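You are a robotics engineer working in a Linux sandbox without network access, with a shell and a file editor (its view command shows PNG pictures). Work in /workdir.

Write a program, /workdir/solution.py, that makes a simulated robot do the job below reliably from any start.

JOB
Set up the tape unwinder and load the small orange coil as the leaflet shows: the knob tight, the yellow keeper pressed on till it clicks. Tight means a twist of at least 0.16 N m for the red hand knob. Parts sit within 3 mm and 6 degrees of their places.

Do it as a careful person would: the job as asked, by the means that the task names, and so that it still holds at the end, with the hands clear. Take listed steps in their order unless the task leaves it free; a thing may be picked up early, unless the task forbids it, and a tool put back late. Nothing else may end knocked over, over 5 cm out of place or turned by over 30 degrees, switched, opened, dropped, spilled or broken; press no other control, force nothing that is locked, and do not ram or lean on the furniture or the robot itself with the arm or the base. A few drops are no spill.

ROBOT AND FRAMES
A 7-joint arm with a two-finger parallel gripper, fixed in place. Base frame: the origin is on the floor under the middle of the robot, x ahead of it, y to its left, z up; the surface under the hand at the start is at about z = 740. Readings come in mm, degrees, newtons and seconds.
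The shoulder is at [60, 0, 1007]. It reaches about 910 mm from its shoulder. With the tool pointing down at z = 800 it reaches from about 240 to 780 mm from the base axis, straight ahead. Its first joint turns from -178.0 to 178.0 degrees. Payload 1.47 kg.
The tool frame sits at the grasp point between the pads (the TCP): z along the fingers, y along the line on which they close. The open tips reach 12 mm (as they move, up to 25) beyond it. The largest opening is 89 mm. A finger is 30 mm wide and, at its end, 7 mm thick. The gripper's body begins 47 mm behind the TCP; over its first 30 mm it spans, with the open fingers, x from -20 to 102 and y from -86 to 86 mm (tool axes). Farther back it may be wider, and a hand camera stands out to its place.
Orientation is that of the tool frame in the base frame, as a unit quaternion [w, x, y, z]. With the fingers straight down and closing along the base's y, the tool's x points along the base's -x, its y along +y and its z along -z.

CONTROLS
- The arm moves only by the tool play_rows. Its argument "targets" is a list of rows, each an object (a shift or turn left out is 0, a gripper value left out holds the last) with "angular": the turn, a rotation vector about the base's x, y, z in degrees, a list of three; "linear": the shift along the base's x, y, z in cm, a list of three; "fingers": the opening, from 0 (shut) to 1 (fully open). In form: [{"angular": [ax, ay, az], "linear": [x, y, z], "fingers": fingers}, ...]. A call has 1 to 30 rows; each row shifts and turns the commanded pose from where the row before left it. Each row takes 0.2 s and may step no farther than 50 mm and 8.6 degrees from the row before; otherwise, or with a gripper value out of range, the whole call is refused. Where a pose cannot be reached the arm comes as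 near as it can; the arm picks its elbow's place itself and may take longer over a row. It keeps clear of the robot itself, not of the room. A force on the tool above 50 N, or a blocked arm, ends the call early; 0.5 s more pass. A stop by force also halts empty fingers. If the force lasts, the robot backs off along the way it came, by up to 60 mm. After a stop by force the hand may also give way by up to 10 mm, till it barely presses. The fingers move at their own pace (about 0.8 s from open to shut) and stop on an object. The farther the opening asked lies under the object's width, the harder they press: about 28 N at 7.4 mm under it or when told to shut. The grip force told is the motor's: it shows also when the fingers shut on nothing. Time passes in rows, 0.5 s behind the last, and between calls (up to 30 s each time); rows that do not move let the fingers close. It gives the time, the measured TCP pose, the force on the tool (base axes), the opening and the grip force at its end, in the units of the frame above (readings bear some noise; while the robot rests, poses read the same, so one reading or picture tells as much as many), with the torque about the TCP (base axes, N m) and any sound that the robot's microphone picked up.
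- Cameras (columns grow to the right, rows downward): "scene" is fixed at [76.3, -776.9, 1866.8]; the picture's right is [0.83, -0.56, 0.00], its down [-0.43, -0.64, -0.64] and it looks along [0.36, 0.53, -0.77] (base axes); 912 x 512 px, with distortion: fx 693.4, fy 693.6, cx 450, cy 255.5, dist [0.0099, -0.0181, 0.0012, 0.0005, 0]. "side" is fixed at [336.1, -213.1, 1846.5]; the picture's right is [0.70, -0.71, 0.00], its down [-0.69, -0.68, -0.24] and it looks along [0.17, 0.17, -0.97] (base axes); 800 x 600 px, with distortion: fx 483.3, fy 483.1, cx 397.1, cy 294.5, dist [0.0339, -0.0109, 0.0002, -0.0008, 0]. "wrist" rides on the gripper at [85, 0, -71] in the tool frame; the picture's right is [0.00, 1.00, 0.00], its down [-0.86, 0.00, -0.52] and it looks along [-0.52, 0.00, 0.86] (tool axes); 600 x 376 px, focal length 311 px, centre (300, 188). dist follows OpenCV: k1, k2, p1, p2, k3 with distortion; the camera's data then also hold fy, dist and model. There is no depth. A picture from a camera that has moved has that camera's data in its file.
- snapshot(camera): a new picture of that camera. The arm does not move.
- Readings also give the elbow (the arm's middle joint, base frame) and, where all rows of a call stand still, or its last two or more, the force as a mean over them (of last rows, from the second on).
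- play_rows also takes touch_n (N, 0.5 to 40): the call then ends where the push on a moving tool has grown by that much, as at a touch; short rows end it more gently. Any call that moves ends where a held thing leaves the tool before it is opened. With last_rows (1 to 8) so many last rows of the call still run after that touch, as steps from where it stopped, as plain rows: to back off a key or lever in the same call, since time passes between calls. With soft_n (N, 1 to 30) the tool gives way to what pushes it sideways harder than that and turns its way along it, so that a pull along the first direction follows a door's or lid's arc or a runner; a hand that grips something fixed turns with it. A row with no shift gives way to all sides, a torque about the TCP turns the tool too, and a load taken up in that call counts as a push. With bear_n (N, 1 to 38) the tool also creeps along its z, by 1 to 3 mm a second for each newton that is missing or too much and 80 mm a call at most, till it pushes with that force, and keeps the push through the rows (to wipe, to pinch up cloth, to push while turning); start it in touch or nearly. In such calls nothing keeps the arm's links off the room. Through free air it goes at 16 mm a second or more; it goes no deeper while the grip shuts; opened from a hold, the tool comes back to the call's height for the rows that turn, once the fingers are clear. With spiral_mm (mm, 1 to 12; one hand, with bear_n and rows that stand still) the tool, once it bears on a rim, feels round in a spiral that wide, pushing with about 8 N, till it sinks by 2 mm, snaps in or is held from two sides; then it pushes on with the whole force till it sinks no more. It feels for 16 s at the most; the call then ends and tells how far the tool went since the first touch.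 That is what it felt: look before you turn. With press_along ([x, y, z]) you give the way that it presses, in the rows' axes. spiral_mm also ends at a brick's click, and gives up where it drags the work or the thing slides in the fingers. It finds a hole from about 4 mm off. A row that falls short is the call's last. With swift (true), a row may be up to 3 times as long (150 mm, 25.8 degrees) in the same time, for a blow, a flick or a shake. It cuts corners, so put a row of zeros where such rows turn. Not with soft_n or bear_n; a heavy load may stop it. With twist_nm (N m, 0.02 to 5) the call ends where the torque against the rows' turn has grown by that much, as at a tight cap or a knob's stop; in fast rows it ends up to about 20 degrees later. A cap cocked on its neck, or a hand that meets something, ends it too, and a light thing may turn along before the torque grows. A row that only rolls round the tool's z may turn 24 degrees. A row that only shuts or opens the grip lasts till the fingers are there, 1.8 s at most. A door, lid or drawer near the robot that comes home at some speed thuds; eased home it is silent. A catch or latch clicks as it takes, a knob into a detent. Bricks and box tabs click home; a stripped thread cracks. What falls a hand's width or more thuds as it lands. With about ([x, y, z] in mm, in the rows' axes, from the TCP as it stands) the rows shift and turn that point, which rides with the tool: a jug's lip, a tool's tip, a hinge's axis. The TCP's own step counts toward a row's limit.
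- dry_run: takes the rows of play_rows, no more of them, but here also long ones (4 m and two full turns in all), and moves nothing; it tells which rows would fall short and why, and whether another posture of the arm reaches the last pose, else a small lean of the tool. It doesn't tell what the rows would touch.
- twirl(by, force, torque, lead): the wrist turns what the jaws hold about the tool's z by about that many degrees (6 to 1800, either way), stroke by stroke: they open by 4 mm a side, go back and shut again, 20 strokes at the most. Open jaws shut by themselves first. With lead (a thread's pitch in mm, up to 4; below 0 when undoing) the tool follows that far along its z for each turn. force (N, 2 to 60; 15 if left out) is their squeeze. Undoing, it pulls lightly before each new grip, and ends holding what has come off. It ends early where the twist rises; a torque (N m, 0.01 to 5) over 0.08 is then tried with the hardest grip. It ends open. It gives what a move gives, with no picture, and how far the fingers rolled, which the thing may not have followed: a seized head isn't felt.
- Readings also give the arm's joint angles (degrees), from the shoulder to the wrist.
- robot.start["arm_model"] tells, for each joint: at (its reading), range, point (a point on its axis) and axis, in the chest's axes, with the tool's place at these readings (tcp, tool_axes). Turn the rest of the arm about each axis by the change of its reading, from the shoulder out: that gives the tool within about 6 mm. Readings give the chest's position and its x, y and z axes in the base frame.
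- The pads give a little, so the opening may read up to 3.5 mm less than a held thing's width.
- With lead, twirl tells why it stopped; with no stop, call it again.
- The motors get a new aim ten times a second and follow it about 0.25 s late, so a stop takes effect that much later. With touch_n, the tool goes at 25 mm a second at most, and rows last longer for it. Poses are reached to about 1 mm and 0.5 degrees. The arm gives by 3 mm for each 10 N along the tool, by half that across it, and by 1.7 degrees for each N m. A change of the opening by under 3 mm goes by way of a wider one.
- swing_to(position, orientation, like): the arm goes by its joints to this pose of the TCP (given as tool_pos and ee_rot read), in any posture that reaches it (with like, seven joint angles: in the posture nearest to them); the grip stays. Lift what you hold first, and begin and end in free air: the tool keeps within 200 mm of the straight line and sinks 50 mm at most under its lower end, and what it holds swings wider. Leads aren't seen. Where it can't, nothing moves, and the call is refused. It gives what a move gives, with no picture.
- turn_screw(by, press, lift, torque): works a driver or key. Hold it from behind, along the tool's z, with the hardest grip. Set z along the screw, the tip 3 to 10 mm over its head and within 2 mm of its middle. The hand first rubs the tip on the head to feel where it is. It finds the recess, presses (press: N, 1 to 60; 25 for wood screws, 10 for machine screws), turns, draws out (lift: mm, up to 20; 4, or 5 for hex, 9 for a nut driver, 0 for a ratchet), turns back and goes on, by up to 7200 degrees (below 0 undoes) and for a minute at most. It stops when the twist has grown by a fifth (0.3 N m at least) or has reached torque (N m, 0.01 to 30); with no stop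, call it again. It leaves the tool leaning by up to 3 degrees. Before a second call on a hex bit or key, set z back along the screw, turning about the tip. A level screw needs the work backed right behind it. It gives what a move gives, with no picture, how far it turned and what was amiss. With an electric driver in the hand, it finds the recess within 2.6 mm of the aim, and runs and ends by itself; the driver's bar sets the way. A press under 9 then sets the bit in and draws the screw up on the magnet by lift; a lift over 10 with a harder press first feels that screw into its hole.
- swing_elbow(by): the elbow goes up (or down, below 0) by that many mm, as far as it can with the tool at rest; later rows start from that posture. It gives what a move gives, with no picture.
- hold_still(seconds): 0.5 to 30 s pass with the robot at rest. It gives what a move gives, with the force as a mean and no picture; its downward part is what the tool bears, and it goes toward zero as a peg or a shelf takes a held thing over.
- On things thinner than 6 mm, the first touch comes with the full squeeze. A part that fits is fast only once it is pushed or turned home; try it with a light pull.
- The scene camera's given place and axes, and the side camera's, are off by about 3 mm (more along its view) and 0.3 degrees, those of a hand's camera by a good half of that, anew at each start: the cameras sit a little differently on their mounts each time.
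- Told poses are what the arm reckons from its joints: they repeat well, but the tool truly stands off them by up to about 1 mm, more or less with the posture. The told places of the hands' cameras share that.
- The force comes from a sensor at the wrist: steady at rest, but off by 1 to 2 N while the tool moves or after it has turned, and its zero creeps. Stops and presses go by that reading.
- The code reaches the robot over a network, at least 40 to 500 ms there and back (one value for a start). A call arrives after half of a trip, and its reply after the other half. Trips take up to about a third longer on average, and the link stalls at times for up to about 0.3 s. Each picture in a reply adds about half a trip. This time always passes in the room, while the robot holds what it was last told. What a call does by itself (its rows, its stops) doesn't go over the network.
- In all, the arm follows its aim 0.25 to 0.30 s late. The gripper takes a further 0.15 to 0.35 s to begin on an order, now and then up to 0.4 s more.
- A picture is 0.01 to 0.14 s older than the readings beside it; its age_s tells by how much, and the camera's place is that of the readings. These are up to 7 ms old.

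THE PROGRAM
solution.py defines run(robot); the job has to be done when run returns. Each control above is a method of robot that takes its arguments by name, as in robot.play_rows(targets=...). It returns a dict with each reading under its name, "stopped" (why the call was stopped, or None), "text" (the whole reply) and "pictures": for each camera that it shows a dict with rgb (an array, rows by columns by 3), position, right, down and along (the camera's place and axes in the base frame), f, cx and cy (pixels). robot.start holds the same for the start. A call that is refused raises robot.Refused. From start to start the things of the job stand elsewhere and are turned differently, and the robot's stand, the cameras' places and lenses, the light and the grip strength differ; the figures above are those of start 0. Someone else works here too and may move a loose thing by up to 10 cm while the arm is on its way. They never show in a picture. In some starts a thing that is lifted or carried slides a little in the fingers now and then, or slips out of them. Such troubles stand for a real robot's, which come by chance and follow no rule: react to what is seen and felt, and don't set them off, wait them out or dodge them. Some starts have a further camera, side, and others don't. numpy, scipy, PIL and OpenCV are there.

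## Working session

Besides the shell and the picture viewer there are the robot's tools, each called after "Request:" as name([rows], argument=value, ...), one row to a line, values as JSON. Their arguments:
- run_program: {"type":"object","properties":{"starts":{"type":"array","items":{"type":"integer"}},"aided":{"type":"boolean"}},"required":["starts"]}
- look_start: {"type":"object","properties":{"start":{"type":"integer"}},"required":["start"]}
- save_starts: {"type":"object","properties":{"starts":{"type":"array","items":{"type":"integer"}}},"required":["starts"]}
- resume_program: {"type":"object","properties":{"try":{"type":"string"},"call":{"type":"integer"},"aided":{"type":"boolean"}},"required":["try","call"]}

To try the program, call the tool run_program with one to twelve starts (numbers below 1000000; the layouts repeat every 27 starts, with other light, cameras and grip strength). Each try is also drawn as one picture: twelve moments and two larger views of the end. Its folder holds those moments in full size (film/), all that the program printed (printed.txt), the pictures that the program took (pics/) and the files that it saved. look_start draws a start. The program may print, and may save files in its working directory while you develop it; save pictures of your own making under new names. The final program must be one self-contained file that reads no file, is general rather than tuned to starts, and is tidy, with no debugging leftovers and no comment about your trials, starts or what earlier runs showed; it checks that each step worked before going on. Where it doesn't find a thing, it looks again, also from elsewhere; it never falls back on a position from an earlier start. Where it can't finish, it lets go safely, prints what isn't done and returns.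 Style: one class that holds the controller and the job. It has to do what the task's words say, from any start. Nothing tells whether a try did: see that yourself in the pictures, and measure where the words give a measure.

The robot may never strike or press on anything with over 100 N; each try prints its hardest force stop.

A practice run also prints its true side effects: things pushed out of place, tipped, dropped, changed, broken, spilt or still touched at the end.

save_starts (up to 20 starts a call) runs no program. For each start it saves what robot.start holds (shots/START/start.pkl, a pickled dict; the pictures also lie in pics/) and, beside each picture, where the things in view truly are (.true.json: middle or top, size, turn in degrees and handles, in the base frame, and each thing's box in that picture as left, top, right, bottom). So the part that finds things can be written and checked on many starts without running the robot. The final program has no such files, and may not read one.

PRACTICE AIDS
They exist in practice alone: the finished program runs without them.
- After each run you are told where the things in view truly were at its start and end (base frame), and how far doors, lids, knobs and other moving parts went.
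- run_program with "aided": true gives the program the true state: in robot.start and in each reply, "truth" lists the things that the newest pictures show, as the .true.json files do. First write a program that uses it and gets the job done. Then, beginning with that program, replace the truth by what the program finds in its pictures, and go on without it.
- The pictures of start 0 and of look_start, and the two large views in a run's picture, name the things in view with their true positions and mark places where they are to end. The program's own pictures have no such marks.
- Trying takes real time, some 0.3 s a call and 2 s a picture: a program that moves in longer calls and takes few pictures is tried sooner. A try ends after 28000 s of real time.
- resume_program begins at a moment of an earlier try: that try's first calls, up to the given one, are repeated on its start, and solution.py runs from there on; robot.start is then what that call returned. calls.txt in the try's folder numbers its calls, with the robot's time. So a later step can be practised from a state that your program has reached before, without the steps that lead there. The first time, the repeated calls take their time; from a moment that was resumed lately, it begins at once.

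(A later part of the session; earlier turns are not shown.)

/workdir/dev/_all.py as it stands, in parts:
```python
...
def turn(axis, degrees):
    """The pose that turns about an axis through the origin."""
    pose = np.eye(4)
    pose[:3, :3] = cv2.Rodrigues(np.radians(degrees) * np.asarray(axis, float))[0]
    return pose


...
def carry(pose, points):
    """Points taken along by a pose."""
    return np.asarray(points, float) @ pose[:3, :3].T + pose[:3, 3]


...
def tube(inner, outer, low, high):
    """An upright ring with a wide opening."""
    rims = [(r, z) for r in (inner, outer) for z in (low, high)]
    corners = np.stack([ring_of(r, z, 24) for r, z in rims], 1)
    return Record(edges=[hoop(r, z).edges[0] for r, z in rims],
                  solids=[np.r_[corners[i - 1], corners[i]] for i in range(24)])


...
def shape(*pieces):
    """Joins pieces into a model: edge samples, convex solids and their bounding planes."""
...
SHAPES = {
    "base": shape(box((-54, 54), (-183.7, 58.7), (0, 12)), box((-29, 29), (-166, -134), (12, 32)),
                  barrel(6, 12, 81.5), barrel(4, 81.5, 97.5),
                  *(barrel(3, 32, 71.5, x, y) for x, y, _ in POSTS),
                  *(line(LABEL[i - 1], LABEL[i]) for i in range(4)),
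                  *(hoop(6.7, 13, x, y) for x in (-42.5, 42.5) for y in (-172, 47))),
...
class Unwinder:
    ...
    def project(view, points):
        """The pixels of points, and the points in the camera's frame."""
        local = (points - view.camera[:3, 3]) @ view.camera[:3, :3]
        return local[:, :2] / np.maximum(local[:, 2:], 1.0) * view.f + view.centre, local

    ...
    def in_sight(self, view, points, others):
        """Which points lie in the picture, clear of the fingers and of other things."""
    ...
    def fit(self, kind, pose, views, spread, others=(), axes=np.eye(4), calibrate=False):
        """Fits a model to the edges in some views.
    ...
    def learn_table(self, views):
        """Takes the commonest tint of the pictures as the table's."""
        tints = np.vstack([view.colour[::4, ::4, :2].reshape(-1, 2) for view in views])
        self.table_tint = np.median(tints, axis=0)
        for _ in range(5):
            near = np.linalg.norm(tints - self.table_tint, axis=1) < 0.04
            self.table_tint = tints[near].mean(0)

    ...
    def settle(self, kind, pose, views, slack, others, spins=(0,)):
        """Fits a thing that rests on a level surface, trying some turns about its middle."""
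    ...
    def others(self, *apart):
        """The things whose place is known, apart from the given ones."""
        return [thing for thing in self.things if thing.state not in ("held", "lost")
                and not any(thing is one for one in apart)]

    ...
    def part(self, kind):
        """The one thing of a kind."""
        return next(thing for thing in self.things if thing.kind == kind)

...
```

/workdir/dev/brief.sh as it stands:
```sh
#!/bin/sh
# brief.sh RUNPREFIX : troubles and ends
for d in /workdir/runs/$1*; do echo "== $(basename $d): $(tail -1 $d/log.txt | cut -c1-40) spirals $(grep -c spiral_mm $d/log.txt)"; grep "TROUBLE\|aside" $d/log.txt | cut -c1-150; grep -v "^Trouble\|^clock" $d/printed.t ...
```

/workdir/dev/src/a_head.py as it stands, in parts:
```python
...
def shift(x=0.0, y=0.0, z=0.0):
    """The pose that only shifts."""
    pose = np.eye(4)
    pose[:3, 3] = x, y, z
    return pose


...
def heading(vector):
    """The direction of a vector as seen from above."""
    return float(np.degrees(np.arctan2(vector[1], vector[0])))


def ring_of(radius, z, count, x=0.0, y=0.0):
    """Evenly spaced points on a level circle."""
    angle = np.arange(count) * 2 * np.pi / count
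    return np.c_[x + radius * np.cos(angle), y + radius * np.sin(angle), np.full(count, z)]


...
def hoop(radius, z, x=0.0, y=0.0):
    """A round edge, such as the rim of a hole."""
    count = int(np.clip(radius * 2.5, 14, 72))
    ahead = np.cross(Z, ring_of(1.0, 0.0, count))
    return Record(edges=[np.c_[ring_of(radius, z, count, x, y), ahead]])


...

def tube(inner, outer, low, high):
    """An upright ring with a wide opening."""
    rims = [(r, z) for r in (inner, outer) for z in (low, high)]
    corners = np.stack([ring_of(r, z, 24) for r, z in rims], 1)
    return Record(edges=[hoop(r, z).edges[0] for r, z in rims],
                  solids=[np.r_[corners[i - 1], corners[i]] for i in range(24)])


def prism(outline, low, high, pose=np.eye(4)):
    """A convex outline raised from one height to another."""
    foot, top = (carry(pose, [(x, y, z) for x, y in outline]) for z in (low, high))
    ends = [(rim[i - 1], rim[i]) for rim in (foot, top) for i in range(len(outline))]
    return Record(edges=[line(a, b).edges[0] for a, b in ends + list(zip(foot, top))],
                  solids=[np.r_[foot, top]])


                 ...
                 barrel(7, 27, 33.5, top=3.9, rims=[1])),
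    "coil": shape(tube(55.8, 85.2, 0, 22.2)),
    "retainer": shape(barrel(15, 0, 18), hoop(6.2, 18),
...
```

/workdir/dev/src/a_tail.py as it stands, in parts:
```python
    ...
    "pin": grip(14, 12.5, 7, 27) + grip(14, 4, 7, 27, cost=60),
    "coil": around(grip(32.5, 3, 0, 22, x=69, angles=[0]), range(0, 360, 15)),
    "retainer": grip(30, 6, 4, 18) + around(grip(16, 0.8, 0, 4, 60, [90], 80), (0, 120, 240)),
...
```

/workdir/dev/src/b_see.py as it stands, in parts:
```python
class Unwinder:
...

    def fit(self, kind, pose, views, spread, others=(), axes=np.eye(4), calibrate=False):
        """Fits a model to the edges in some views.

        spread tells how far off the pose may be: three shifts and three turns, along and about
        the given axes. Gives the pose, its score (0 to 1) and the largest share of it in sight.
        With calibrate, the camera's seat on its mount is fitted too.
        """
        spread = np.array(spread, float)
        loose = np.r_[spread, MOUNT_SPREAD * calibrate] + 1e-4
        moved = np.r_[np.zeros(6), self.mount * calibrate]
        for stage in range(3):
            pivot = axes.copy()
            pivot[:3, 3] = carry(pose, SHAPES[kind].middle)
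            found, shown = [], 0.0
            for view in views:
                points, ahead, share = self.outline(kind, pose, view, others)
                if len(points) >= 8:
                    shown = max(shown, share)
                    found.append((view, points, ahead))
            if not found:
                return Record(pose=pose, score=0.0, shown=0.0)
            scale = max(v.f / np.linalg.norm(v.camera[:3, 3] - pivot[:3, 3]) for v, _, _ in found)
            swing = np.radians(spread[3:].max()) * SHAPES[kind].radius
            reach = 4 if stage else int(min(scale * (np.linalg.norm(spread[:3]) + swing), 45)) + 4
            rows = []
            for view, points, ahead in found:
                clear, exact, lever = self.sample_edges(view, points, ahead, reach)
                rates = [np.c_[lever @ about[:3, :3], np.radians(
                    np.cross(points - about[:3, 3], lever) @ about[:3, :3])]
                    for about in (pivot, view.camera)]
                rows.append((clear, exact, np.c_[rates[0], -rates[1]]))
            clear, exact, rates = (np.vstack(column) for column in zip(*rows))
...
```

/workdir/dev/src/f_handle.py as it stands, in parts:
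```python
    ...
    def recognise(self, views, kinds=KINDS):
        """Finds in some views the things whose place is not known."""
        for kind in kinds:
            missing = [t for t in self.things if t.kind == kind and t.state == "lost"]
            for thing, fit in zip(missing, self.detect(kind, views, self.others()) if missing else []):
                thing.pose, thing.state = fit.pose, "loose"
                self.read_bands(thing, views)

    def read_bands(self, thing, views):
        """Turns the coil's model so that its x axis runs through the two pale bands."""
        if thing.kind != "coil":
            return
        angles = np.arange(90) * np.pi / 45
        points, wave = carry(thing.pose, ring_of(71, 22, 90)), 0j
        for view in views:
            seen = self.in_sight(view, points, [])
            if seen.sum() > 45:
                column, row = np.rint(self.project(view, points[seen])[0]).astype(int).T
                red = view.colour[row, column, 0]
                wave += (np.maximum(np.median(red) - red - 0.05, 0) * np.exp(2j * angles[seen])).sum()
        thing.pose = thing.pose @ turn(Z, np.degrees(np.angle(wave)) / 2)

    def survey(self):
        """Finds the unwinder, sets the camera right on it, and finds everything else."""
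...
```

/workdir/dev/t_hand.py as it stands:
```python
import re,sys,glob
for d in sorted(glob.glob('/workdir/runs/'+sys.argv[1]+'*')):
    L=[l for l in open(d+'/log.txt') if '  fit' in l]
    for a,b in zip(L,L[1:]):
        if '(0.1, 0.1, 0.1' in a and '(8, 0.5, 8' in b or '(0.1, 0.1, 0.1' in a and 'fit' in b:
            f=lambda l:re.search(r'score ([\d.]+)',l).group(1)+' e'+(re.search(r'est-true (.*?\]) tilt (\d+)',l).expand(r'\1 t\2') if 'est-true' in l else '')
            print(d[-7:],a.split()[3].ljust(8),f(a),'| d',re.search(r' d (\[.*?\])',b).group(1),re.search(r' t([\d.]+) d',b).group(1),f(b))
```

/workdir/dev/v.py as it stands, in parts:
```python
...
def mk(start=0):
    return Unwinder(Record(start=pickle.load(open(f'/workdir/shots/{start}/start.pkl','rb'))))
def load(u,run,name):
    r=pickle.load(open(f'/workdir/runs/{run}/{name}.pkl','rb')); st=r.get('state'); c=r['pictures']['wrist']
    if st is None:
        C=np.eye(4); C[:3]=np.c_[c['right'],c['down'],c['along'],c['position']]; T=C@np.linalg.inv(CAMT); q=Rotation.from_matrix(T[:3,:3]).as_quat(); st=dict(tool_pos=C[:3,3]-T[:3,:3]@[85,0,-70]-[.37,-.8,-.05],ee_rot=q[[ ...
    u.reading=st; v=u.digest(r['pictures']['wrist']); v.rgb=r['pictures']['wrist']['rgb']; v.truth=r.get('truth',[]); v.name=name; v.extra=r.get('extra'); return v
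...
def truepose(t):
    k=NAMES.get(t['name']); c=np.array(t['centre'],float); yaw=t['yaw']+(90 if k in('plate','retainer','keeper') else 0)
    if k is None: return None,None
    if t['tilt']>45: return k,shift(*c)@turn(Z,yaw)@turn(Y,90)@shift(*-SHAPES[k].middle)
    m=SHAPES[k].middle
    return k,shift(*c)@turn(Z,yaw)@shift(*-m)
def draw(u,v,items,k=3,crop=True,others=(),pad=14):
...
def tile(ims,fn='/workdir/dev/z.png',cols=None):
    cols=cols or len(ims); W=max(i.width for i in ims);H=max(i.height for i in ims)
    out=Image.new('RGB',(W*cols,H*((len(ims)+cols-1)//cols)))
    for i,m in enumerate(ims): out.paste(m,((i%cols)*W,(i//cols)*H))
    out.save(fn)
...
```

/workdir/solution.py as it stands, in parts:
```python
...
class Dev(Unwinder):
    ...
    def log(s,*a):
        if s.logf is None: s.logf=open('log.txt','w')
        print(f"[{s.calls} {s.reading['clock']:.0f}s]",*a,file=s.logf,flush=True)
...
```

Request:
run_program(starts=[16,22,11,4,21,8], aided=true)

```text
start 16: the program ran to its end; ended at 634 s after 286 calls; force stops 0; side effects: none; picture: runs/015_start16/film.png
truly, at the start (base frame, mm): thrust bearing middle [678.0, -326.0, 748.0], turned -84.0 degrees; coil plate middle [664.0, 23.0, 758.0], turned -18.0 degrees; centring pin middle [356.0, -292.0, 757.0], turned -31.0 degrees; centring pin middle [645.0, -296.0, 747.0], turned 92.0 degrees; centring pin middle [600.0, -375.0, 747.0], turned -1.0 degrees; small orange tape coil middle [719.0, -544.0, 751.0], turned 116.0 degrees; three-armed coil retainer middle [801.0, 275.0, 749.0], turned 40.0 degrees; white guide roller middle [468.0, -391.0, 755.0], turned 132.0 degrees; white guide roller middle [709.0, -187.0, 755.0], turned 96.0 degrees;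 red hand knob middle [719.0, -265.0, 749.0], turned 6.0 degrees; yellow roller keeper middle [353.0, -151.0, 747.0], turned -39.0 degrees
truly, at the end (base frame, mm): thrust bearing middle [560.0, -160.0, 760.0], turned -68.0 degrees; coil plate middle [560.0, -160.0, 786.0], turned -92.0 degrees; centring pin middle [538.0, -119.0, 785.0], turned -3.0 degrees; centring pin middle [536.0, -200.0, 785.0], turned 115.0 degrees; centring pin middle [608.0, -162.0, 785.0], turned -111.0 degrees; small orange tape coil middle [559.0, -160.0, 787.0], turned 88.0 degrees; three-armed coil retainer middle [552.0, -145.0, 813.0], turned 29.0 degrees; white guide roller middle [548.0, -310.0, 787.0], turned 177.0 degrees; white guide roller middle [573.0, -310.0, 787.0], turned 98.0 degrees; red hand knob middle [560.0, -160.0, 832.0], turned 7.0 degrees; yellow roller keeper middle [560.0, -310.0, 810.0], turned -90.0 degrees; leaflet middle [929.0, -200.0, 873.0], turned -90.0 degrees
The unwinder is set up and loaded.
clock 634.1 pictures 57

start 22: the program ran to its end; ended at 670 s after 311 calls; force stops 0; side effects: none; picture: runs/015_start22/film.png
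truly, at the start (base frame, mm): thrust bearing middle [651.0, -286.0, 748.0], turned -1.0 degrees; coil plate middle [524.0, 159.0, 758.0], turned 26.0 degrees; centring pin middle [694.0, -132.0, 747.0], turned -93.0 degrees; centring pin middle [524.0, -224.0, 747.0], turned 90.0 degrees; centring pin middle [475.0, -247.0, 757.0], turned 178.0 degrees; small orange tape coil middle [779.0, -486.0, 751.0], turned 141.0 degrees; three-armed coil retainer middle [760.0, 266.0, 749.0], turned -108.0 degrees; white guide roller middle [511.0, -277.0, 755.0], turned 96.0 degrees; white guide roller middle [365.0, -429.0, 755.0], turned -86.0 degrees; red hand knob middle [394.0, -58.0, 749.0], turned -80.0 degrees; yellow roller keeper middle [752.0, -165.0, 747.0], turned -72.0 degrees
truly, at the end (base frame, mm): thrust bearing middle [610.0, -60.0, 760.0], turned -2.0 degrees; coil plate middle [610.0, -60.0, 786.0], turned 31.0 degrees; centring pin middle [588.0, -101.0, 785.0], turned -160.0 degrees; centring pin middle [657.0, -59.0, 785.0], turned -17.0 degrees; centring pin middle [585.0, -20.0, 785.0], turned -165.0 degrees; small orange tape coil middle [609.0, -60.0, 787.0], turned -88.0 degrees; three-armed coil retainer middle [626.0, -60.0, 813.0], turned -90.0 degrees; white guide roller middle [622.0, -210.0, 787.0], turned 110.0 degrees; white guide roller middle [597.0, -210.0, 787.0], turned -23.0 degrees; red hand knob middle [610.0, -60.0, 832.0], turned -60.0 degrees; yellow roller keeper middle [610.0, -210.0, 810.0], turned -90.0 degrees; leaflet middle [922.0, -126.0, 873.0], turned -91.0 degrees
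The unwinder is set up and loaded.
clock 670.0 pictures 60

start 11: the program ran to its end; ended at 597 s after 251 calls; force stops 0; side effects: none; picture: runs/015_start11/film.png
truly, at the start (base frame, mm): thrust bearing middle [369.0, -283.0, 748.0], turned -139.0 degrees; coil plate middle [468.0, 158.0, 758.0], turned 6.0 degrees; centring pin middle [538.0, -618.0, 757.0], turned 6.0 degrees; centring pin middle [612.0, -677.0, 757.0], turned 32.0 degrees; centring pin middle [557.0, -435.0, 757.0], turned 117.0 degrees; small orange tape coil middle [712.0, -463.0, 751.0], turned 175.0 degrees; three-armed coil retainer middle [742.0, 130.0, 749.0], turned -53.0 degrees; white guide roller middle [459.0, -301.0, 755.0], turned -11.0 degrees; white guide roller middle [408.0, -441.0, 755.0], turned 127.0 degrees; red hand knob middle [724.0, -106.0, 749.0], turned -166.0 degrees; yellow roller keeper middle [297.0, -392.0, 747.0], turned 111.0 degrees
truly, at the end (base frame, mm): thrust bearing middle [560.0, -160.0, 760.0], turned -110.0 degrees; coil plate middle [560.0, -159.0, 786.0], turned -88.0 degrees; centring pin middle [607.0, -157.0, 785.0], turned 48.0 degrees; centring pin middle [539.0, -201.0, 785.0], turned 107.0 degrees; centring pin middle [535.0, -120.0, 785.0], turned 161.0 degrees; small orange tape coil middle [563.0, -158.0, 787.0], turned -92.0 degrees; three-armed coil retainer middle [576.0, -159.0, 813.0], turned -89.0 degrees; white guide roller middle [548.0, -310.0, 787.0], turned 21.0 degrees; white guide roller middle [573.0, -310.0, 787.0], turned 156.0 degrees; red hand knob middle [560.0, -160.0, 832.0], turned -178.0 degrees; yellow roller keeper middle [560.0, -310.0, 810.0], turned 90.0 degrees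; leaflet middle [929.0, -200.0, 873.0], turned -90.0 degrees
Trouble: the fingers did not get hold of the coil
Trouble: the coil is not where it was
The unwinder is set up and loaded.
clock 597.2 pictures 51

start 4: the program ran to its end; ended at 553 s after 246 calls; force stops 0; side effects: none; picture: runs/015_start4/film.png
truly, at the start (base frame, mm): thrust bearing middle [532.0, -457.0, 748.0], turned -24.0 degrees; coil plate middle [472.0, 256.0, 758.0], turned -92.0 degrees; centring pin middle [348.0, -3.0, 757.0], turned -167.0 degrees; centring pin middle [424.0, 59.0, 757.0], turned 160.0 degrees; centring pin middle [397.0, -403.0, 757.0], turned -54.0 degrees; small orange tape coil middle [645.0, -312.0, 751.0], turned -101.0 degrees; three-armed coil retainer middle [827.0, 384.0, 749.0], turned -156.0 degrees; white guide roller middle [465.0, 45.0, 755.0], turned 30.0 degrees; white guide roller middle [683.0, -466.0, 755.0], turned -45.0 degrees; red hand knob middle [684.0, 281.0, 749.0], turned -135.0 degrees; yellow roller keeper middle [322.0, -178.0, 747.0], turned 147.0 degrees
truly, at the end (base frame, mm): thrust bearing middle [560.0, 40.0, 760.0], turned 19.0 degrees; coil plate middle [560.0, 40.0, 786.0], turned -89.0 degrees; centring pin middle [606.0, 40.0, 785.0], turned -166.0 degrees; centring pin middle [535.0, 81.0, 785.0], turned 132.0 degrees; centring pin middle [537.0, -1.0, 785.0], turned 6.0 degrees; small orange tape coil middle [558.0, 39.0, 787.0], turned -90.0 degrees; three-armed coil retainer middle [551.0, 26.0, 813.0], turned 150.0 degrees; white guide roller middle [573.0, -110.0, 787.0], turned 32.0 degrees; white guide roller middle [547.0, -109.0, 787.0], turned -30.0 degrees; red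 hand knob middle [560.0, 40.0, 832.0], turned -169.0 degrees; yellow roller keeper middle [560.0, -110.0, 810.0], turned -89.0 degrees; leaflet middle [910.0, 46.0, 873.0], turned -86.0 degrees
Trouble: the fingers did not get hold of the roller
Trouble: the roller is not where it was
The unwinder is set up and loaded.
clock 552.5 pictures 51

start 21: the program ran to its end; ended at 551 s after 250 calls; force stops 0; side effects: none; picture: runs/015_start21/film.png
truly, at the start (base frame, mm): thrust bearing middle [377.0, -250.0, 748.0], turned -7.0 degrees; coil plate middle [676.0, 36.0, 758.0], turned 4.0 degrees; centring pin middle [408.0, -597.0, 757.0], turned 104.0 degrees; centring pin middle [583.0, -389.0, 757.0], turned -57.0 degrees; centring pin middle [714.0, -420.0, 757.0], turned 76.0 degrees; small orange tape coil middle [696.0, -580.0, 751.0], turned 101.0 degrees; three-armed coil retainer middle [698.0, 307.0, 749.0], turned 140.0 degrees; white guide roller middle [727.0, -228.0, 755.0], turned 104.0 degrees; white guide roller middle [345.0, -450.0, 755.0], turned 121.0 degrees; red hand knob middle [407.0, -178.0, 749.0], turned -45.0 degrees; yellow roller keeper middle [693.0, -179.0, 747.0], turned 70.0 degrees
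truly, at the end (base frame, mm): thrust bearing middle [560.0, -160.0, 760.0], turned 25.0 degrees; coil plate middle [560.0, -160.0, 786.0], turned 30.0 degrees; centring pin middle [607.0, -160.0, 785.0], turned 149.0 degrees; centring pin middle [537.0, -119.0, 785.0], turned -58.0 degrees; centring pin middle [537.0, -201.0, 785.0], turned 75.0 degrees; small orange tape coil middle [559.0, -160.0, 787.0], turned -154.0 degrees; three-armed coil retainer middle [552.0, -174.0, 813.0], turned 150.0 degrees; white guide roller middle [547.0, -310.0, 787.0], turned 133.0 degrees; white guide roller middle [573.0, -310.0, 787.0], turned 165.0 degrees; red hand knob middle [560.0, -160.0, 832.0], turned -59.0 degrees; yellow roller keeper middle [560.0, -310.0, 810.0], turned 90.0 degrees; leaflet middle [915.0, -281.0, 873.0], turned -90.0 degrees
Trouble: the fingers did not get hold of the plate
Trouble: the plate is not where it was
The unwinder is set up and loaded.
clock 551.5 pictures 51

start 8: the program ran to its end; ended at 577 s after 254 calls; force stops 0; side effects: none; picture: runs/015_start8/film.png
truly, at the start (base frame, mm): thrust bearing middle [535.0, -612.0, 748.0], turned -114.0 degrees; coil plate middle [526.0, 5.0, 758.0], turned -10.0 degrees; centring pin middle [349.0, -177.0, 757.0], turned -109.0 degrees; centring pin middle [450.0, -234.0, 757.0], turned 77.0 degrees; centring pin middle [545.0, -386.0, 757.0], turned 127.0 degrees; small orange tape coil middle [705.0, -422.0, 751.0], turned 13.0 degrees; three-armed coil retainer middle [724.0, 215.0, 749.0], turned -91.0 degrees; white guide roller middle [601.0, -593.0, 755.0], turned 157.0 degrees; white guide roller middle [447.0, -385.0, 755.0], turned -143.0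 degrees; red hand knob middle [725.0, -208.0, 749.0], turned 163.0 degrees; yellow roller keeper middle [677.0, -146.0, 747.0], turned 97.0 degrees
truly, at the end (base frame, mm): thrust bearing middle [560.0, -160.0, 760.0], turned -90.0 degrees; coil plate middle [560.0, -160.0, 786.0], turned 30.0 degrees; centring pin middle [607.0, -161.0, 785.0], turned -94.0 degrees; centring pin middle [536.0, -200.0, 785.0], turned 78.0 degrees; centring pin middle [536.0, -120.0, 785.0], turned 141.0 degrees; small orange tape coil middle [560.0, -159.0, 787.0], turned 27.0 degrees; three-armed coil retainer middle [577.0, -161.0, 813.0], turned -92.0 degrees; white guide roller middle [548.0, -310.0, 787.0], turned -157.0 degrees; white guide roller middle [573.0, -310.0, 787.0], turned -113.0 degrees; red hand knob middle [560.0, -160.0, 832.0], turned -171.0 degrees; yellow roller keeper middle [560.0, -310.0, 810.0], turned 90.0 degrees; leaflet middle [929.0, -200.0, 873.0], turned -90.0 degrees
The unwinder is set up and loaded.
clock 577.4 pictures 51
```

```bash
cd /workdir; cp solution.py dev/sol_015.py; sh dev/brief.sh 015 | grep -v "The unwinder"; cat > dev/seg.sh <<'E'
#!/bin/sh
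# seg.sh RUN FROM TO : condensed log between call numbers
awk -v a=$2 -v b=$3 '{n=substr($1,2)+0} n>=a&&n<=b' /workdir/runs/$1/log.txt | sed 's/ J \[[^]]*\]//; s/stopped in row [0-9]*: the force on the tool changed.*/TOUCH/; s/; the commanded pose.*//; s/np.float64([0-9.]*)/s/; s/  */ /g' | cut -c1-${4:-190}
E
chmod +x dev/seg.sh; grep -n "TAKE coil\|TAKE retainer" runs/015_start11/log.txt
```

```text
== 015_start11: [251 597s] END spirals 1
[93 175s] TAKE pin (612.3,-677.4,740.0) y-0 t0.0 aside
[132 243s] TROUBLE the fingers did not get hold of the coil
[135 247s] TROUBLE the coil is not where it was
== 015_start16: [286 634s] END spirals 0
[57 108s] TAKE pin (627.2,-295.3,747.0) y-180 t90.0 aside
[57 108s] TAKE pin (627.2,-295.3,747.0) y-180 t90.0 aside
[73 133s] TAKE pin (349.5,-437.2,747.0) y-52 t90.0 aside
[91 159s] TAKE pin (599.0,-356.8,747.0) y91 t90.0 aside
[159 264s] TAKE coil (718.3,-542.0,740.0) y-23 t0.0 aside
== 015_start21: [250 552s] END spirals 0
[50 97s] TROUBLE the fingers did not get hold of the plate
[53 101s] TROUBLE the plate is not where it was
[120 202s] TAKE coil (696.6,-580.3,740.0) y-37 t0.0 aside
== 015_start22: [311 670s] END spirals 1
[41 85s] TAKE pin (677.5,-131.2,747.0) y174 t90.0 aside
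[41 85s] TAKE pin (677.5,-131.2,747.0) y174 t90.0 aside
[74 138s] TAKE pin (407.2,-320.4,747.0) y-38 t90.0 aside
[92 166s] TAKE pin (540.9,-223.7,747.0) y5 t90.0 aside
[92 166s] TAKE pin (540.9,-223.7,747.0) y5 t90.0 aside
[112 202s] TAKE pin (403.2,-336.9,747.0) y-158 t90.0 aside
[182 320s] TAKE coil (779.4,-485.0,740.0) y2 t0.0 aside
== 015_start4: [246 552s] END spirals 0
[43 88s] TAKE roller (464.2,45.2,740.0) y0 t0.0 aside
[50 103s] TROUBLE the fingers did not get hold of the roller
[51 105s] TAKE roller (464.7,45.0,740.0) y0 t0.0 aside
[53 111s] TROUBLE the roller is not where it was
[134 231s] TAKE retainer (818.9,398.1,740.0) y53 t0.0 aside
== 015_start8: [254 577s] END spirals 2
[24 51s] TAKE bearing (536.1,-612.6,740.0) y-0 t0.0 aside
[58 111s] TAKE keeper (678.0,-146.0,740.0) y7 t0.0 aside
192:[125 229s] TAKE coil (710.6,-463.1,740.0) y35 t0.0 seat
203:[133 245s] TAKE coil (711.9,-463.8,740.0) y35 t0.0 seat
212:[138 253s] TAKE coil (657.2,-512.0,740.0) y39 t0.0 seat
239:[157 301s] TAKE retainer (728.2,120.2,740.0) y37 t0.0 seat
```

```bash
cd /workdir; dev/seg.sh 015_start11 125 157; python3 dev/t_hand.py 015 | sed 's/  */ /g' | awk '{split($0,a,"|"); s=$3; if (s<0.5) print}'
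```

```text
[125 229s] look 28 (537.4,-200.7,880.9) y16 t0.6
[125 229s] fit pin (6, 6, 0, 0, 0, 0) (538.0,-200.9,768.5) y61 t0.0 d [ 0.9 -0.3 -0. ] score 0.76 shown 0.79 est-true [0. 0.1 0.3] tilt 0 
[125 229s] fit pin (1, 1, 5, 0, 0, 0) (537.7,-201.0,767.9) y62 t0.0 d [-0.2 0.1 -0.6] score 0.77 shown 0.79 est-true [-0.3 -0. -0.4] tilt 0 
[125 229s] SQUARE plate (560.2,-159.7,768.0) y2 t0.0
[125 229s] TAKE coil (710.6,-463.1,740.0) y35 t0.0 seat
[126 235s] 19 (651.6,-498.9,846.6) y-54 t19.9 w 46.7 F [-0.4 0.1 -0.3] 
[127 235s] look 29 (651.6,-498.9,846.6) y-54 t19.9
[127 235s] fit coil (8, 8, 0, 0, 0, 0) (711.9,-463.8,740.0) y35 t0.0 d [ 1.3 -0.7 0. ] score 0.68 shown 0.85 est-true [-0.1 -0.8 0.1] tilt 0 
[128 236s] 2 (652.6,-499.8,813.8) y-55 t20.0 w 46.7 F [ 0. 0.1 -0.1] 
[129 238s] 1 {'touch_n': 5} (652.2,-499.2,776.6) y-55 t20.0 w 46.7 F [ 0. 0.1 -0.1] 
[130 239s] 1 {'touch_n': 5} (653.0,-500.0,771.4) y-55 t20.0 w 46.7 F [ 0. -0.1 -0.1] 
[131 241s] 1 (653.0,-500.0,771.3) y-55 t20.0 w 0.0 F [-0.2 -0.1 -0.1] 
[132 243s] 1 (653.0,-499.9,771.2) y-55 t20.0 w 46.7 F [-0.2 0.1 0. ] 
[132 243s] TROUBLE the fingers did not get hold of the coil
[133 245s] 6 (652.9,-499.6,845.2) y-55 t19.8 w 46.7 F [ 0. -0.2 -0.5] 
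[133 245s] TAKE coil (711.9,-463.8,740.0) y35 t0.0 seat
[134 247s] 8 (646.0,-482.8,846.8) y-70 t20.1 w 46.7 F [-0.6 0.2 -0.1] 
[135 247s] look 30 (646.0,-482.8,846.8) y-70 t20.1
[135 247s] fit coil (8, 8, 0, 0, 0, 0) (714.4,-471.2,740.0) y35 t0.0 d [ 2.5 -7.4 -0. ] score 0.05 shown 0.86 est-true [56.4 40.8 0.1] tilt 0 
[135 247s] TROUBLE the coil is not where it was
[136 250s] 6 (645.4,-482.7,921.5) y-70 t20.1 w 46.7 F [-0.2 -0.1 0.2] 
[137 253s] 12 (605.6,-395.4,1015.8) y-33 t31.0 w 88.8 F [ 0.4 0.1 -0.6] 
[138 253s] look 31 (605.6,-395.4,1015.8) y-33 t31.0
[138 253s] detect coil (657.2,-512.0,740.0) y-0 t0.0 0.78/1.02
[138 253s] TAKE coil (657.2,-512.0,740.0) y39 t0.0 seat
[139 258s] 12 (600.4,-551.7,845.9) y-51 t20.1 w 45.9 F [-0.2 0. 0.1] 
[140 258s] look 32 (600.4,-551.7,845.9) y-51 t20.1
[140 258s] fit coil (8, 8, 0, 0, 0, 0) (658.1,-512.9,740.0) y39 t0.0 d [ 0.9 -0.9 0. ] score 0.70 shown 0.85 est-true [ 0.1 -0.9 0.1] tilt 0 
[141 259s] 2 (601.1,-552.3,814.0) y-51 t20.1 w 45.9 F [ 0.1 -0.2 0.4] 
[142 261s] 1 {'touch_n': 5} (601.3,-552.5,776.9) y-51 t19.8 w 46.4 F [-0.2 0. -0.2] 
[143 262s] 1 {'touch_n': 5} (601.8,-552.6,771.1) y-51 t20.4 w 46.4 F [0.1 0.1 0.1] 
[144 264s] 1 (601.8,-552.3,770.8) y-51 t20.3 w 33.2 F [0.1 0.2 0.1] 
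[145 266s] 4 (601.0,-552.5,799.9) y-51 t19.9 w 33.2 F [ 0.3 0. -4.2] 
[145 266s] took True
[145 266s] PUT coil
[146 271s] 23 (603.7,-213.2,849.0) y42 t20.7 w 33.2 F [-0.1 0.3 -3.8] 
[147 272s] swing_elbow {'by': 150} (603.5,-214.0,848.6) y42 t20.3 w 33.2 F [ 0.1 0.2 -3.8] out of reach, approached as far as the arm can: row 1
[148 272s] look 33 (603.5,-214.0,848.6) y42 t20.3
[148 272s] fit coil (0.1, 0.1, 0.1, 0, 0, 0) (561.1,-159.6,817.5) y132 t0.0 d [ 0. -0. -0.] score 0.32 shown 0.42 est-true [ 0.1 -1.5 0.6] tilt 0 
[148 272s] fit coil (1, 0.5, 9, 0.5, 10, 1) (561.6,-159.2,821.1) y132 t1.6 d [0.5 0.3 3.6] score 0.58 shown 0.37 est-true [ 0.8 -0.9 4.2] tilt 0 
[149 274s] 1 (601.0,-215.0,842.3) y42 t22.0 w 33.2 F [ 0.4 0.4 -3.8] 
[150 275s] 2 {'touch_n': 4} (602.2,-214.9,834.2) y42 t21.9 w 33.2 F [ 0. -0.2 -3.8] 
[151 277s] 1 {'touch_n': 3} (601.8,-215.2,808.1) y42 t21.7 w 33.2 F [-0.3 -0.4 -2.5] TOUCH
[152 278s] 1 {'touch_n': 6} (601.3,-215.4,806.8) y42 t21.9 w 33.2 F [-0.2 0. -2.3] TOUCH
[153 296s] 3 {'bear_n': 5, 'spiral_mm': 3} (602.9,-216.4,806.0) y40 t22.0 w 33.2 F [-2.1 -3.5 1. ] the tool went since the first touch: [1.1, -0.9, -0.4]
[154 298s] 1 (602.5,-216.1,806.0) y40 t21.8 w 40.0 F [0.2 0.1 0.1] 
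[155 300s] 4 (604.4,-213.0,835.9) y40 t22.4 w 40.0 F [ 0. -0.1 0.2] 
[156 301s] 2 (603.7,-213.6,879.9) y40 t22.3 w 40.0 F [ 0. 0.1 -0.3] 
[156 301s] put at (560.2,-159.7,776.0) y132 t0.0 47
[157 301s] look 34 (603.7,-213.6,879.9) y40 t22.3
[157 301s] fit coil (1, 1, 5, 0, 0, 0) (562.0,-158.1,774.4) y132 t0.0 d [ 1.8 1.6 -1.6] score 0.71 shown 0.73 est-true [-1. -0.1 -1.5] tilt 0 
[157 301s] TAKE retainer (728.2,120.2,740.0) y37 t0.0 seat
start11 coil 0.32 e[ 0.1 -1.5 0.6] t0 | d [0.5 0.3 3.6] 1.6 0.58 e[ 0.8 -0.9 4.2] t0
start16 pin 0.48 e[0.6 0.1 0.9] t0 | d [-0.4 0.2 -0.4] 1.0 0.66 e[0.6 0.2 0.6] t0
start16 coil 0.13 e[1.1 0.3 5.7] t3 | d [-0.7 -0.4 -5.6] 2.0 0.54 e[ 0.9 -0. 0.1] t3
start16 coil 0.21 e[1.9 0.6 0.4] t1 | d [ 0.4 -0.8 0.6] 0.2 0.36 e[ 2.2 -0.2 1.1] t1
start16 retainer 0.43 e[ 24.8 -13.9 0.3] t0 | d [ 0.1 0.1 -1.3] 0.0 0.59 e[ 24.8 -14. -0.8] t0
start21 pin 0.40 e[-0.2 -0.7 0.2] t0 | d [0.1 0. 0.1] 1.0 0.62 e[ 0.1 -0.8 0.2] t0
start21 coil 0.16 e[6.3 1.7 7. ] t5 | d [ -1.4 -0.9 -11.3] 5.5 0.33 e[ 5.9 1.3 -4.3] t5
start21 retainer 0.49 e[-0.3 28.3 0.3] t0 | d [-0.1 0.4 -0.5] 0.8 0.55 e[-0.6 28.6 -0.1] t0
start22 coil 0.26 e[ 3.4 1.5 -0. ] t1 | d [-2.6 -0.9 3.7] 9.8 0.43 e[2.6 1.4 3.5] t1
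_start4 pin 0.43 e[-1.2 0.2 0.3] t0 | d [ 0.2 0.2 -0.5] 0.0 0.73 e[-1. 0.3 -0.2] t0
_start4 retainer 0.43 e[-6.8 27. -0.3] t0 | d [0.1 0.5 1.1] 1.9 0.62 e[-6.7 27.6 0.3] t0
_start8 pin 0.42 e[ 0.6 -0.2 0.7] t0 | d [-0.2 0.5 1. ] 1.4 0.73 e[0.8 0.1 1.6] t0
_start8 coil 0.23 e[-0.6 -0.2 0.2] t0 | d [ 1.5 -1.1 1.5] 1.0 0.51 e[ 0.8 -1.1 1.7] t0
_start8 keeper 0.39 e[ 0.3 -0.4 0.1] t0 | d [-0.5 0.5 0.4] 0.5 0.72 e[-0. 0.1 0.5] t0
```

```bash
cd /workdir/dev; cat > t_x.py <<'E'
from v import *
SHAPES['coil']=shape(tube(56,86,0,22))
ims=[]
for run,n in (('015_start11',34),('015_start11',32)):
    u=mk(11); u.mount=pickle.load(open(f'/workdir/runs/{run}/v{n}.pkl','rb'))['extra']['mount']; v=load(u,run,f'v{n}')
    p=truepose([t for t in v.truth if 'orange' in t['name']][0])[1]; f=u.fit('coil',p,[v],(1,1,0,0,0,0)); print(f.score,(f.pose-p)[:3,3])
    ims.append(draw(u,v,[('coil',f.pose)],k=900))
tile(ims,cols=1)
E
python3 t_x.py
```

```text
0.6452562847163893 [ 0.26  0.25 -0.  ]
0.6773518196218294 [ 0.1  -0.25 -0.  ]
```

View /workdir/dev/z.png

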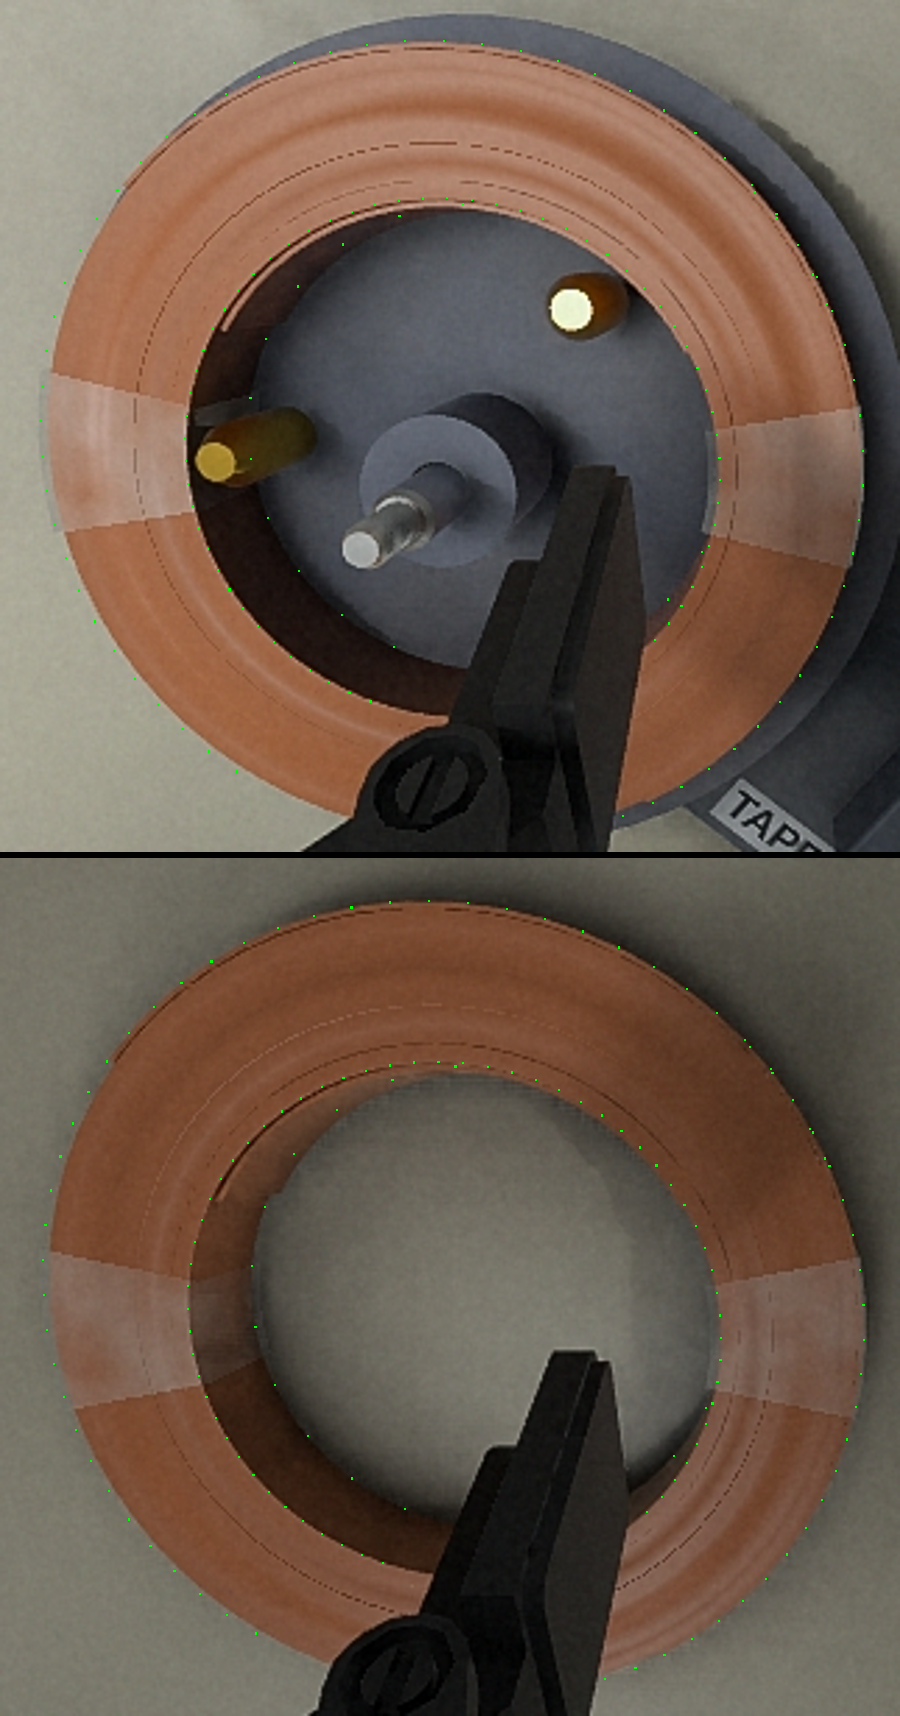

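```bash
cd /workdir/dev; cat > t_x.py <<'E'
from v import *
N=36; prof={'in':[[] for _ in range(N)],'out':[[] for _ in range(N)]}; yaws=[]
for run in sorted(glob.glob('/workdir/runs/01[345]_*')):
    run=run.split('/')[-1]; start=int(run.split('start')[1]); u=mk(start)
    L=open(f'/workdir/runs/{run}/log.txt').read().split('\n')
    ns=[int(l0.split('look ')[1].split()[0]) for l0,l in zip(L,L[1:]) if ('fit coil (8, 8' in l) and 'look' in l0 and 'score 0.0' not in l][:2]
    u.mount=pickle.load(open(f'/workdir/runs/{run}/v12.pkl','rb'))['extra']['mount']
    for n in ns+[0,3,4,5,6]:
        v=load(u,run,f'v{n:02d}'); t=[t for t in v.truth if 'orange' in t['name']]
        if not t: continue
        p=truepose(t[0])[1]; u.learn_table([v]); 
        red=v.colour[...,0]-u.table_tint[0]; eye=v.camera[:3,3]
        for i in range(N):
            d=p[:3,:3]@carry(turn(Z,i*10),X); 
            for key,r0,sg in(('in',56,-1),('out',85.5,1)):
                q=carry(p,carry(turn(Z,i*10),(r0,0,22)))
                if sg*((eye-q)@d)>-5: continue      # only silhouettes of the top rim
                rs=r0+sg*np.arange(-6,6,.1); pts=carry(p,carry(turn(Z,i*10),np.c_[rs,0*rs,0*rs+22]))
                if not u.in_sight(v,pts,[]).all(): continue
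                px=u.project(v,pts)[0].astype(np.float32); a=cv2.remap(red,px[None],None,cv2.INTER_LINEAR)[0]
                if a[:20].mean()<.3 or a[-10:].mean()>.2: continue
                prof[key][i].append(rs[np.argmax(a<(a[:20].mean()+a[-10:].mean())/2)])
for k in prof: print(k,np.array([np.median(x) if x else 0 for x in prof[k]]).round(1),[len(x) for x in prof[k]][::4])
E
python3 t_x.py
```

```text
in [55.  55.  55.  56.  55.5 55.3 55.6 55.  54.7 54.5 54.3 54.3 54.3 53.8 53.7 53.6 53.6 53.6 54.  54.5 55.3 55.4  0.   0.  55.6 55.7 55.7 55.7 56.  55.7 55.9 56.  55.9
 55.6 55.5 55.5] [16, 2, 20, 19, 10, 10, 11, 15, 17]
out [85.7 85.9 85.9 85.6  0.   0.  86.  86.1 86.  85.9 85.9 85.9 85.9 85.9 85.9 86.1 85.9 85.9 85.2 84.7 84.8  0.  86.3 85.4 85.2 85.2 85.3 85.2 85.4 85.5 85.4 85.2 85.2
 85.2 85.9 85.8] [18, 0, 19, 22, 31, 33, 31, 23, 21]
```

```bash
cd /workdir/dev; python3 - <<'E'
p='src/a_head.py'; s=open(p).read()
a=s.index('def tube('); b=s.index('def prism(')
s=s[:a]+'''def winding(inner, outer, height):
    """A wound ring. Its two radii are tables by the angle, since both ends of the tape make a step."""
    circle, edges = hoop(1, 0).edges[0], []
    for table, z in itertools.product((inner, outer), (0, height)):
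        radii = np.interp(np.arange(72) * 5, list(table), list(table.values()), period=360)
        circle = ring_of(1.0, 0.0, 72)
        edges.append(np.c_[circle * radii[:, None] + z * Z, np.cross(Z, circle)])
    bounds = max(inner.values()), min(outer.values())
    corners = np.stack([ring_of(r, z, 24) for r in bounds for z in (0, height)], 1)
    return Record(edges=edges, solids=[np.r_[corners[i - 1], corners[i]] for i in range(24)])


'''.replace('circle, edges = hoop(1, 0).edges[0], []','circle, edges = ring_of(1.0, 0.0, 72), []').replace('        circle = ring_of(1.0, 0.0, 72)\n','')+s[b:]
s=s.replace('shape(tube(55.8, 85.2, 0, 22.2))','''shape(winding({15: 55.5, 100: 53.7, 142: 53.7, 148: 55.8, 290: 55.8},
                          {137: 85.9, 143: 85.1, 285: 85.3, 310: 85.9}, 22))''')
open(p,'w').write(s)
p='src/a_tail.py'; s=open(p).read()
s=s.replace('x=69, angles','x=70.2, angles')
open(p,'w').write(s)
p='src/b_see.py'; s=open(p).read()
s=s.replace('others=(), axes=np.eye(4), calibrate=False):','others=(), pivot=None, calibrate=False):')
s=s.replace('''        spread tells how far off the pose may be: three shifts and three turns, along and about
        the given axes. Gives the pose, its score (0 to 1) and the largest share of it in sight.
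''','''        spread tells how far off the pose may be: three shifts and three turns, along and about
        the axes of a pivot (left out: the base's axes through the model's middle).
        Gives the pose, its score (0 to 1) and the largest share of it in sight.
''')
s=s.replace('''        for stage in range(3):
            pivot = axes.copy()
            pivot[:3, 3] = carry(pose, SHAPES[kind].middle)
''','''        middle = carry(pose, SHAPES[kind].middle)
        pivot = shift(*middle) if pivot is None else pivot
        for stage in range(3):
''')
s=s.replace('''            swing = np.radians(spread[3:].max()) * SHAPES[kind].radius
''','''            arm = SHAPES[kind].radius + np.linalg.norm(middle - pivot[:3, 3])
            swing = np.radians(spread[3:].max()) * arm
''')
open(p,'w').write(s)
p='src/f_handle.py'; s=open(p).read()
s=s.replace('''        thing.pose = thing.pose @ turn(Z, np.degrees(np.angle(wave)) / 2)
''','''        pose = thing.pose @ turn(Z, np.degrees(np.angle(wave)) / 2)
        thing.pose = self.settle("coil", pose, views, 2, self.others(thing), (0, 180)).pose
''')
open(p,'w').write(s)
E
cat > t_x.py <<'E'
from v import *
for run in sorted(glob.glob('/workdir/runs/01[345]_*')):
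    run=run.split('/')[-1]; start=int(run.split('start')[1]); u=mk(start)
    if run=='014_start16': continue
    L=open(f'/workdir/runs/{run}/log.txt').read().split('\n')
    u.mount=pickle.load(open(f'/workdir/runs/{run}/v12.pkl','rb'))['extra']['mount']
    vs=[load(u,run,f'v{i:02d}') for i in range(7)]; u.learn_table(vs); u.table[:]=1; u.recognise(vs,['coil']); c=u.part('coil')
    t=[t for v in vs for t in v.truth if 'orange' in t['name']][0]
    out=[f"{run} yaw err {(heading(c.pose[:3,0])-t['yaw']-40+180)%360-180:.0f} {c.pose[:2,3]-t['centre'][:2]}"]
    ns=[int(l0.split('look ')[1].split()[0]) for l0,l in zip(L,L[1:]) if ('fit coil (8, 8' in l or 'fit coil (1, 1' in l) and 'look' in l0 and 'score 0.0' not in l]
    for n in ns[:1]+ns[-1:]:
        v=load(u,run,f'v{n:02d}'); t=[t for t in v.truth if 'orange' in t['name']][0]; p=truepose(t)[1]@turn(Z,40)
        f=[u.fit('coil',p@turn(Z,a),[v],(3,3,0,0,0,0)) for a in (0,180)]; g=u.fit('coil',p,[v],(1,1,5,0,0,0))
        out.append(f'{(f[0].pose-p)[:2,3]} {f[0].score:.2f}/{f[1].score:.2f} z{(g.pose-p)[2,3]:.1f}')
    print(' | '.join(out))
E
python3 t_x.py
```

```text
013_start9 yaw err 1 [-1.01  0.71] | [-0.1   0.52] 0.80/0.58 z-0.4 | [0.36 0.4 ] 0.82/0.56 z-0.2
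014_start0 yaw err -0 [-0.22  0.07] | [ 0.34 -0.11] 0.81/0.53 z-0.3 | [0.65 0.01] 0.81/0.50 z-0.3
014_start2 yaw err 1 [-0.3  -0.15] | [ 0.1  -0.03] 0.78/0.52 z0.2 | [-0.01 -0.1 ] 0.66/0.57 z-1.0
014_start6 yaw err 5 [-1.61  0.23] | [-1.16  0.53] 0.73/0.54 z-0.6 | [-0.2   0.33] 0.73/0.53 z-0.6
015_start11 yaw err 0 [-1.04 -0.22] | [-0.09 -0.41] 0.79/0.52 z-0.0 | [0.43 0.15] 0.81/0.60 z-0.4
015_start16 yaw err 1 [-0.51  1.65] | [-0.07  0.5 ] 0.72/0.51 z-0.4 | [0.16 0.88] 0.73/0.51 z-0.5
015_start21 yaw err 2 [ 0.58 -0.83] | [ 0.37 -1.36] 0.74/0.48 z0.7 | [ 1.41 -0.31] 0.69/0.46 z-0.7
015_start22 yaw err 1 [0.71 0.74] | [0.52 1.05] 0.79/0.50 z0.3 | [0.49 0.11] 0.83/0.53 z0.2
015_start4 yaw err -0 [-0.34 -0.18] | [ 0.87 -0.19] 0.78/0.50 z0.0 | [0.75 0.35] 0.78/0.50 z0.4
015_start8 yaw err 1 [1.2  0.05] | [0.88 0.35] 0.75/0.56 z0.3 | [ 0.41 -0.07] 0.79/0.56 z0.2
```

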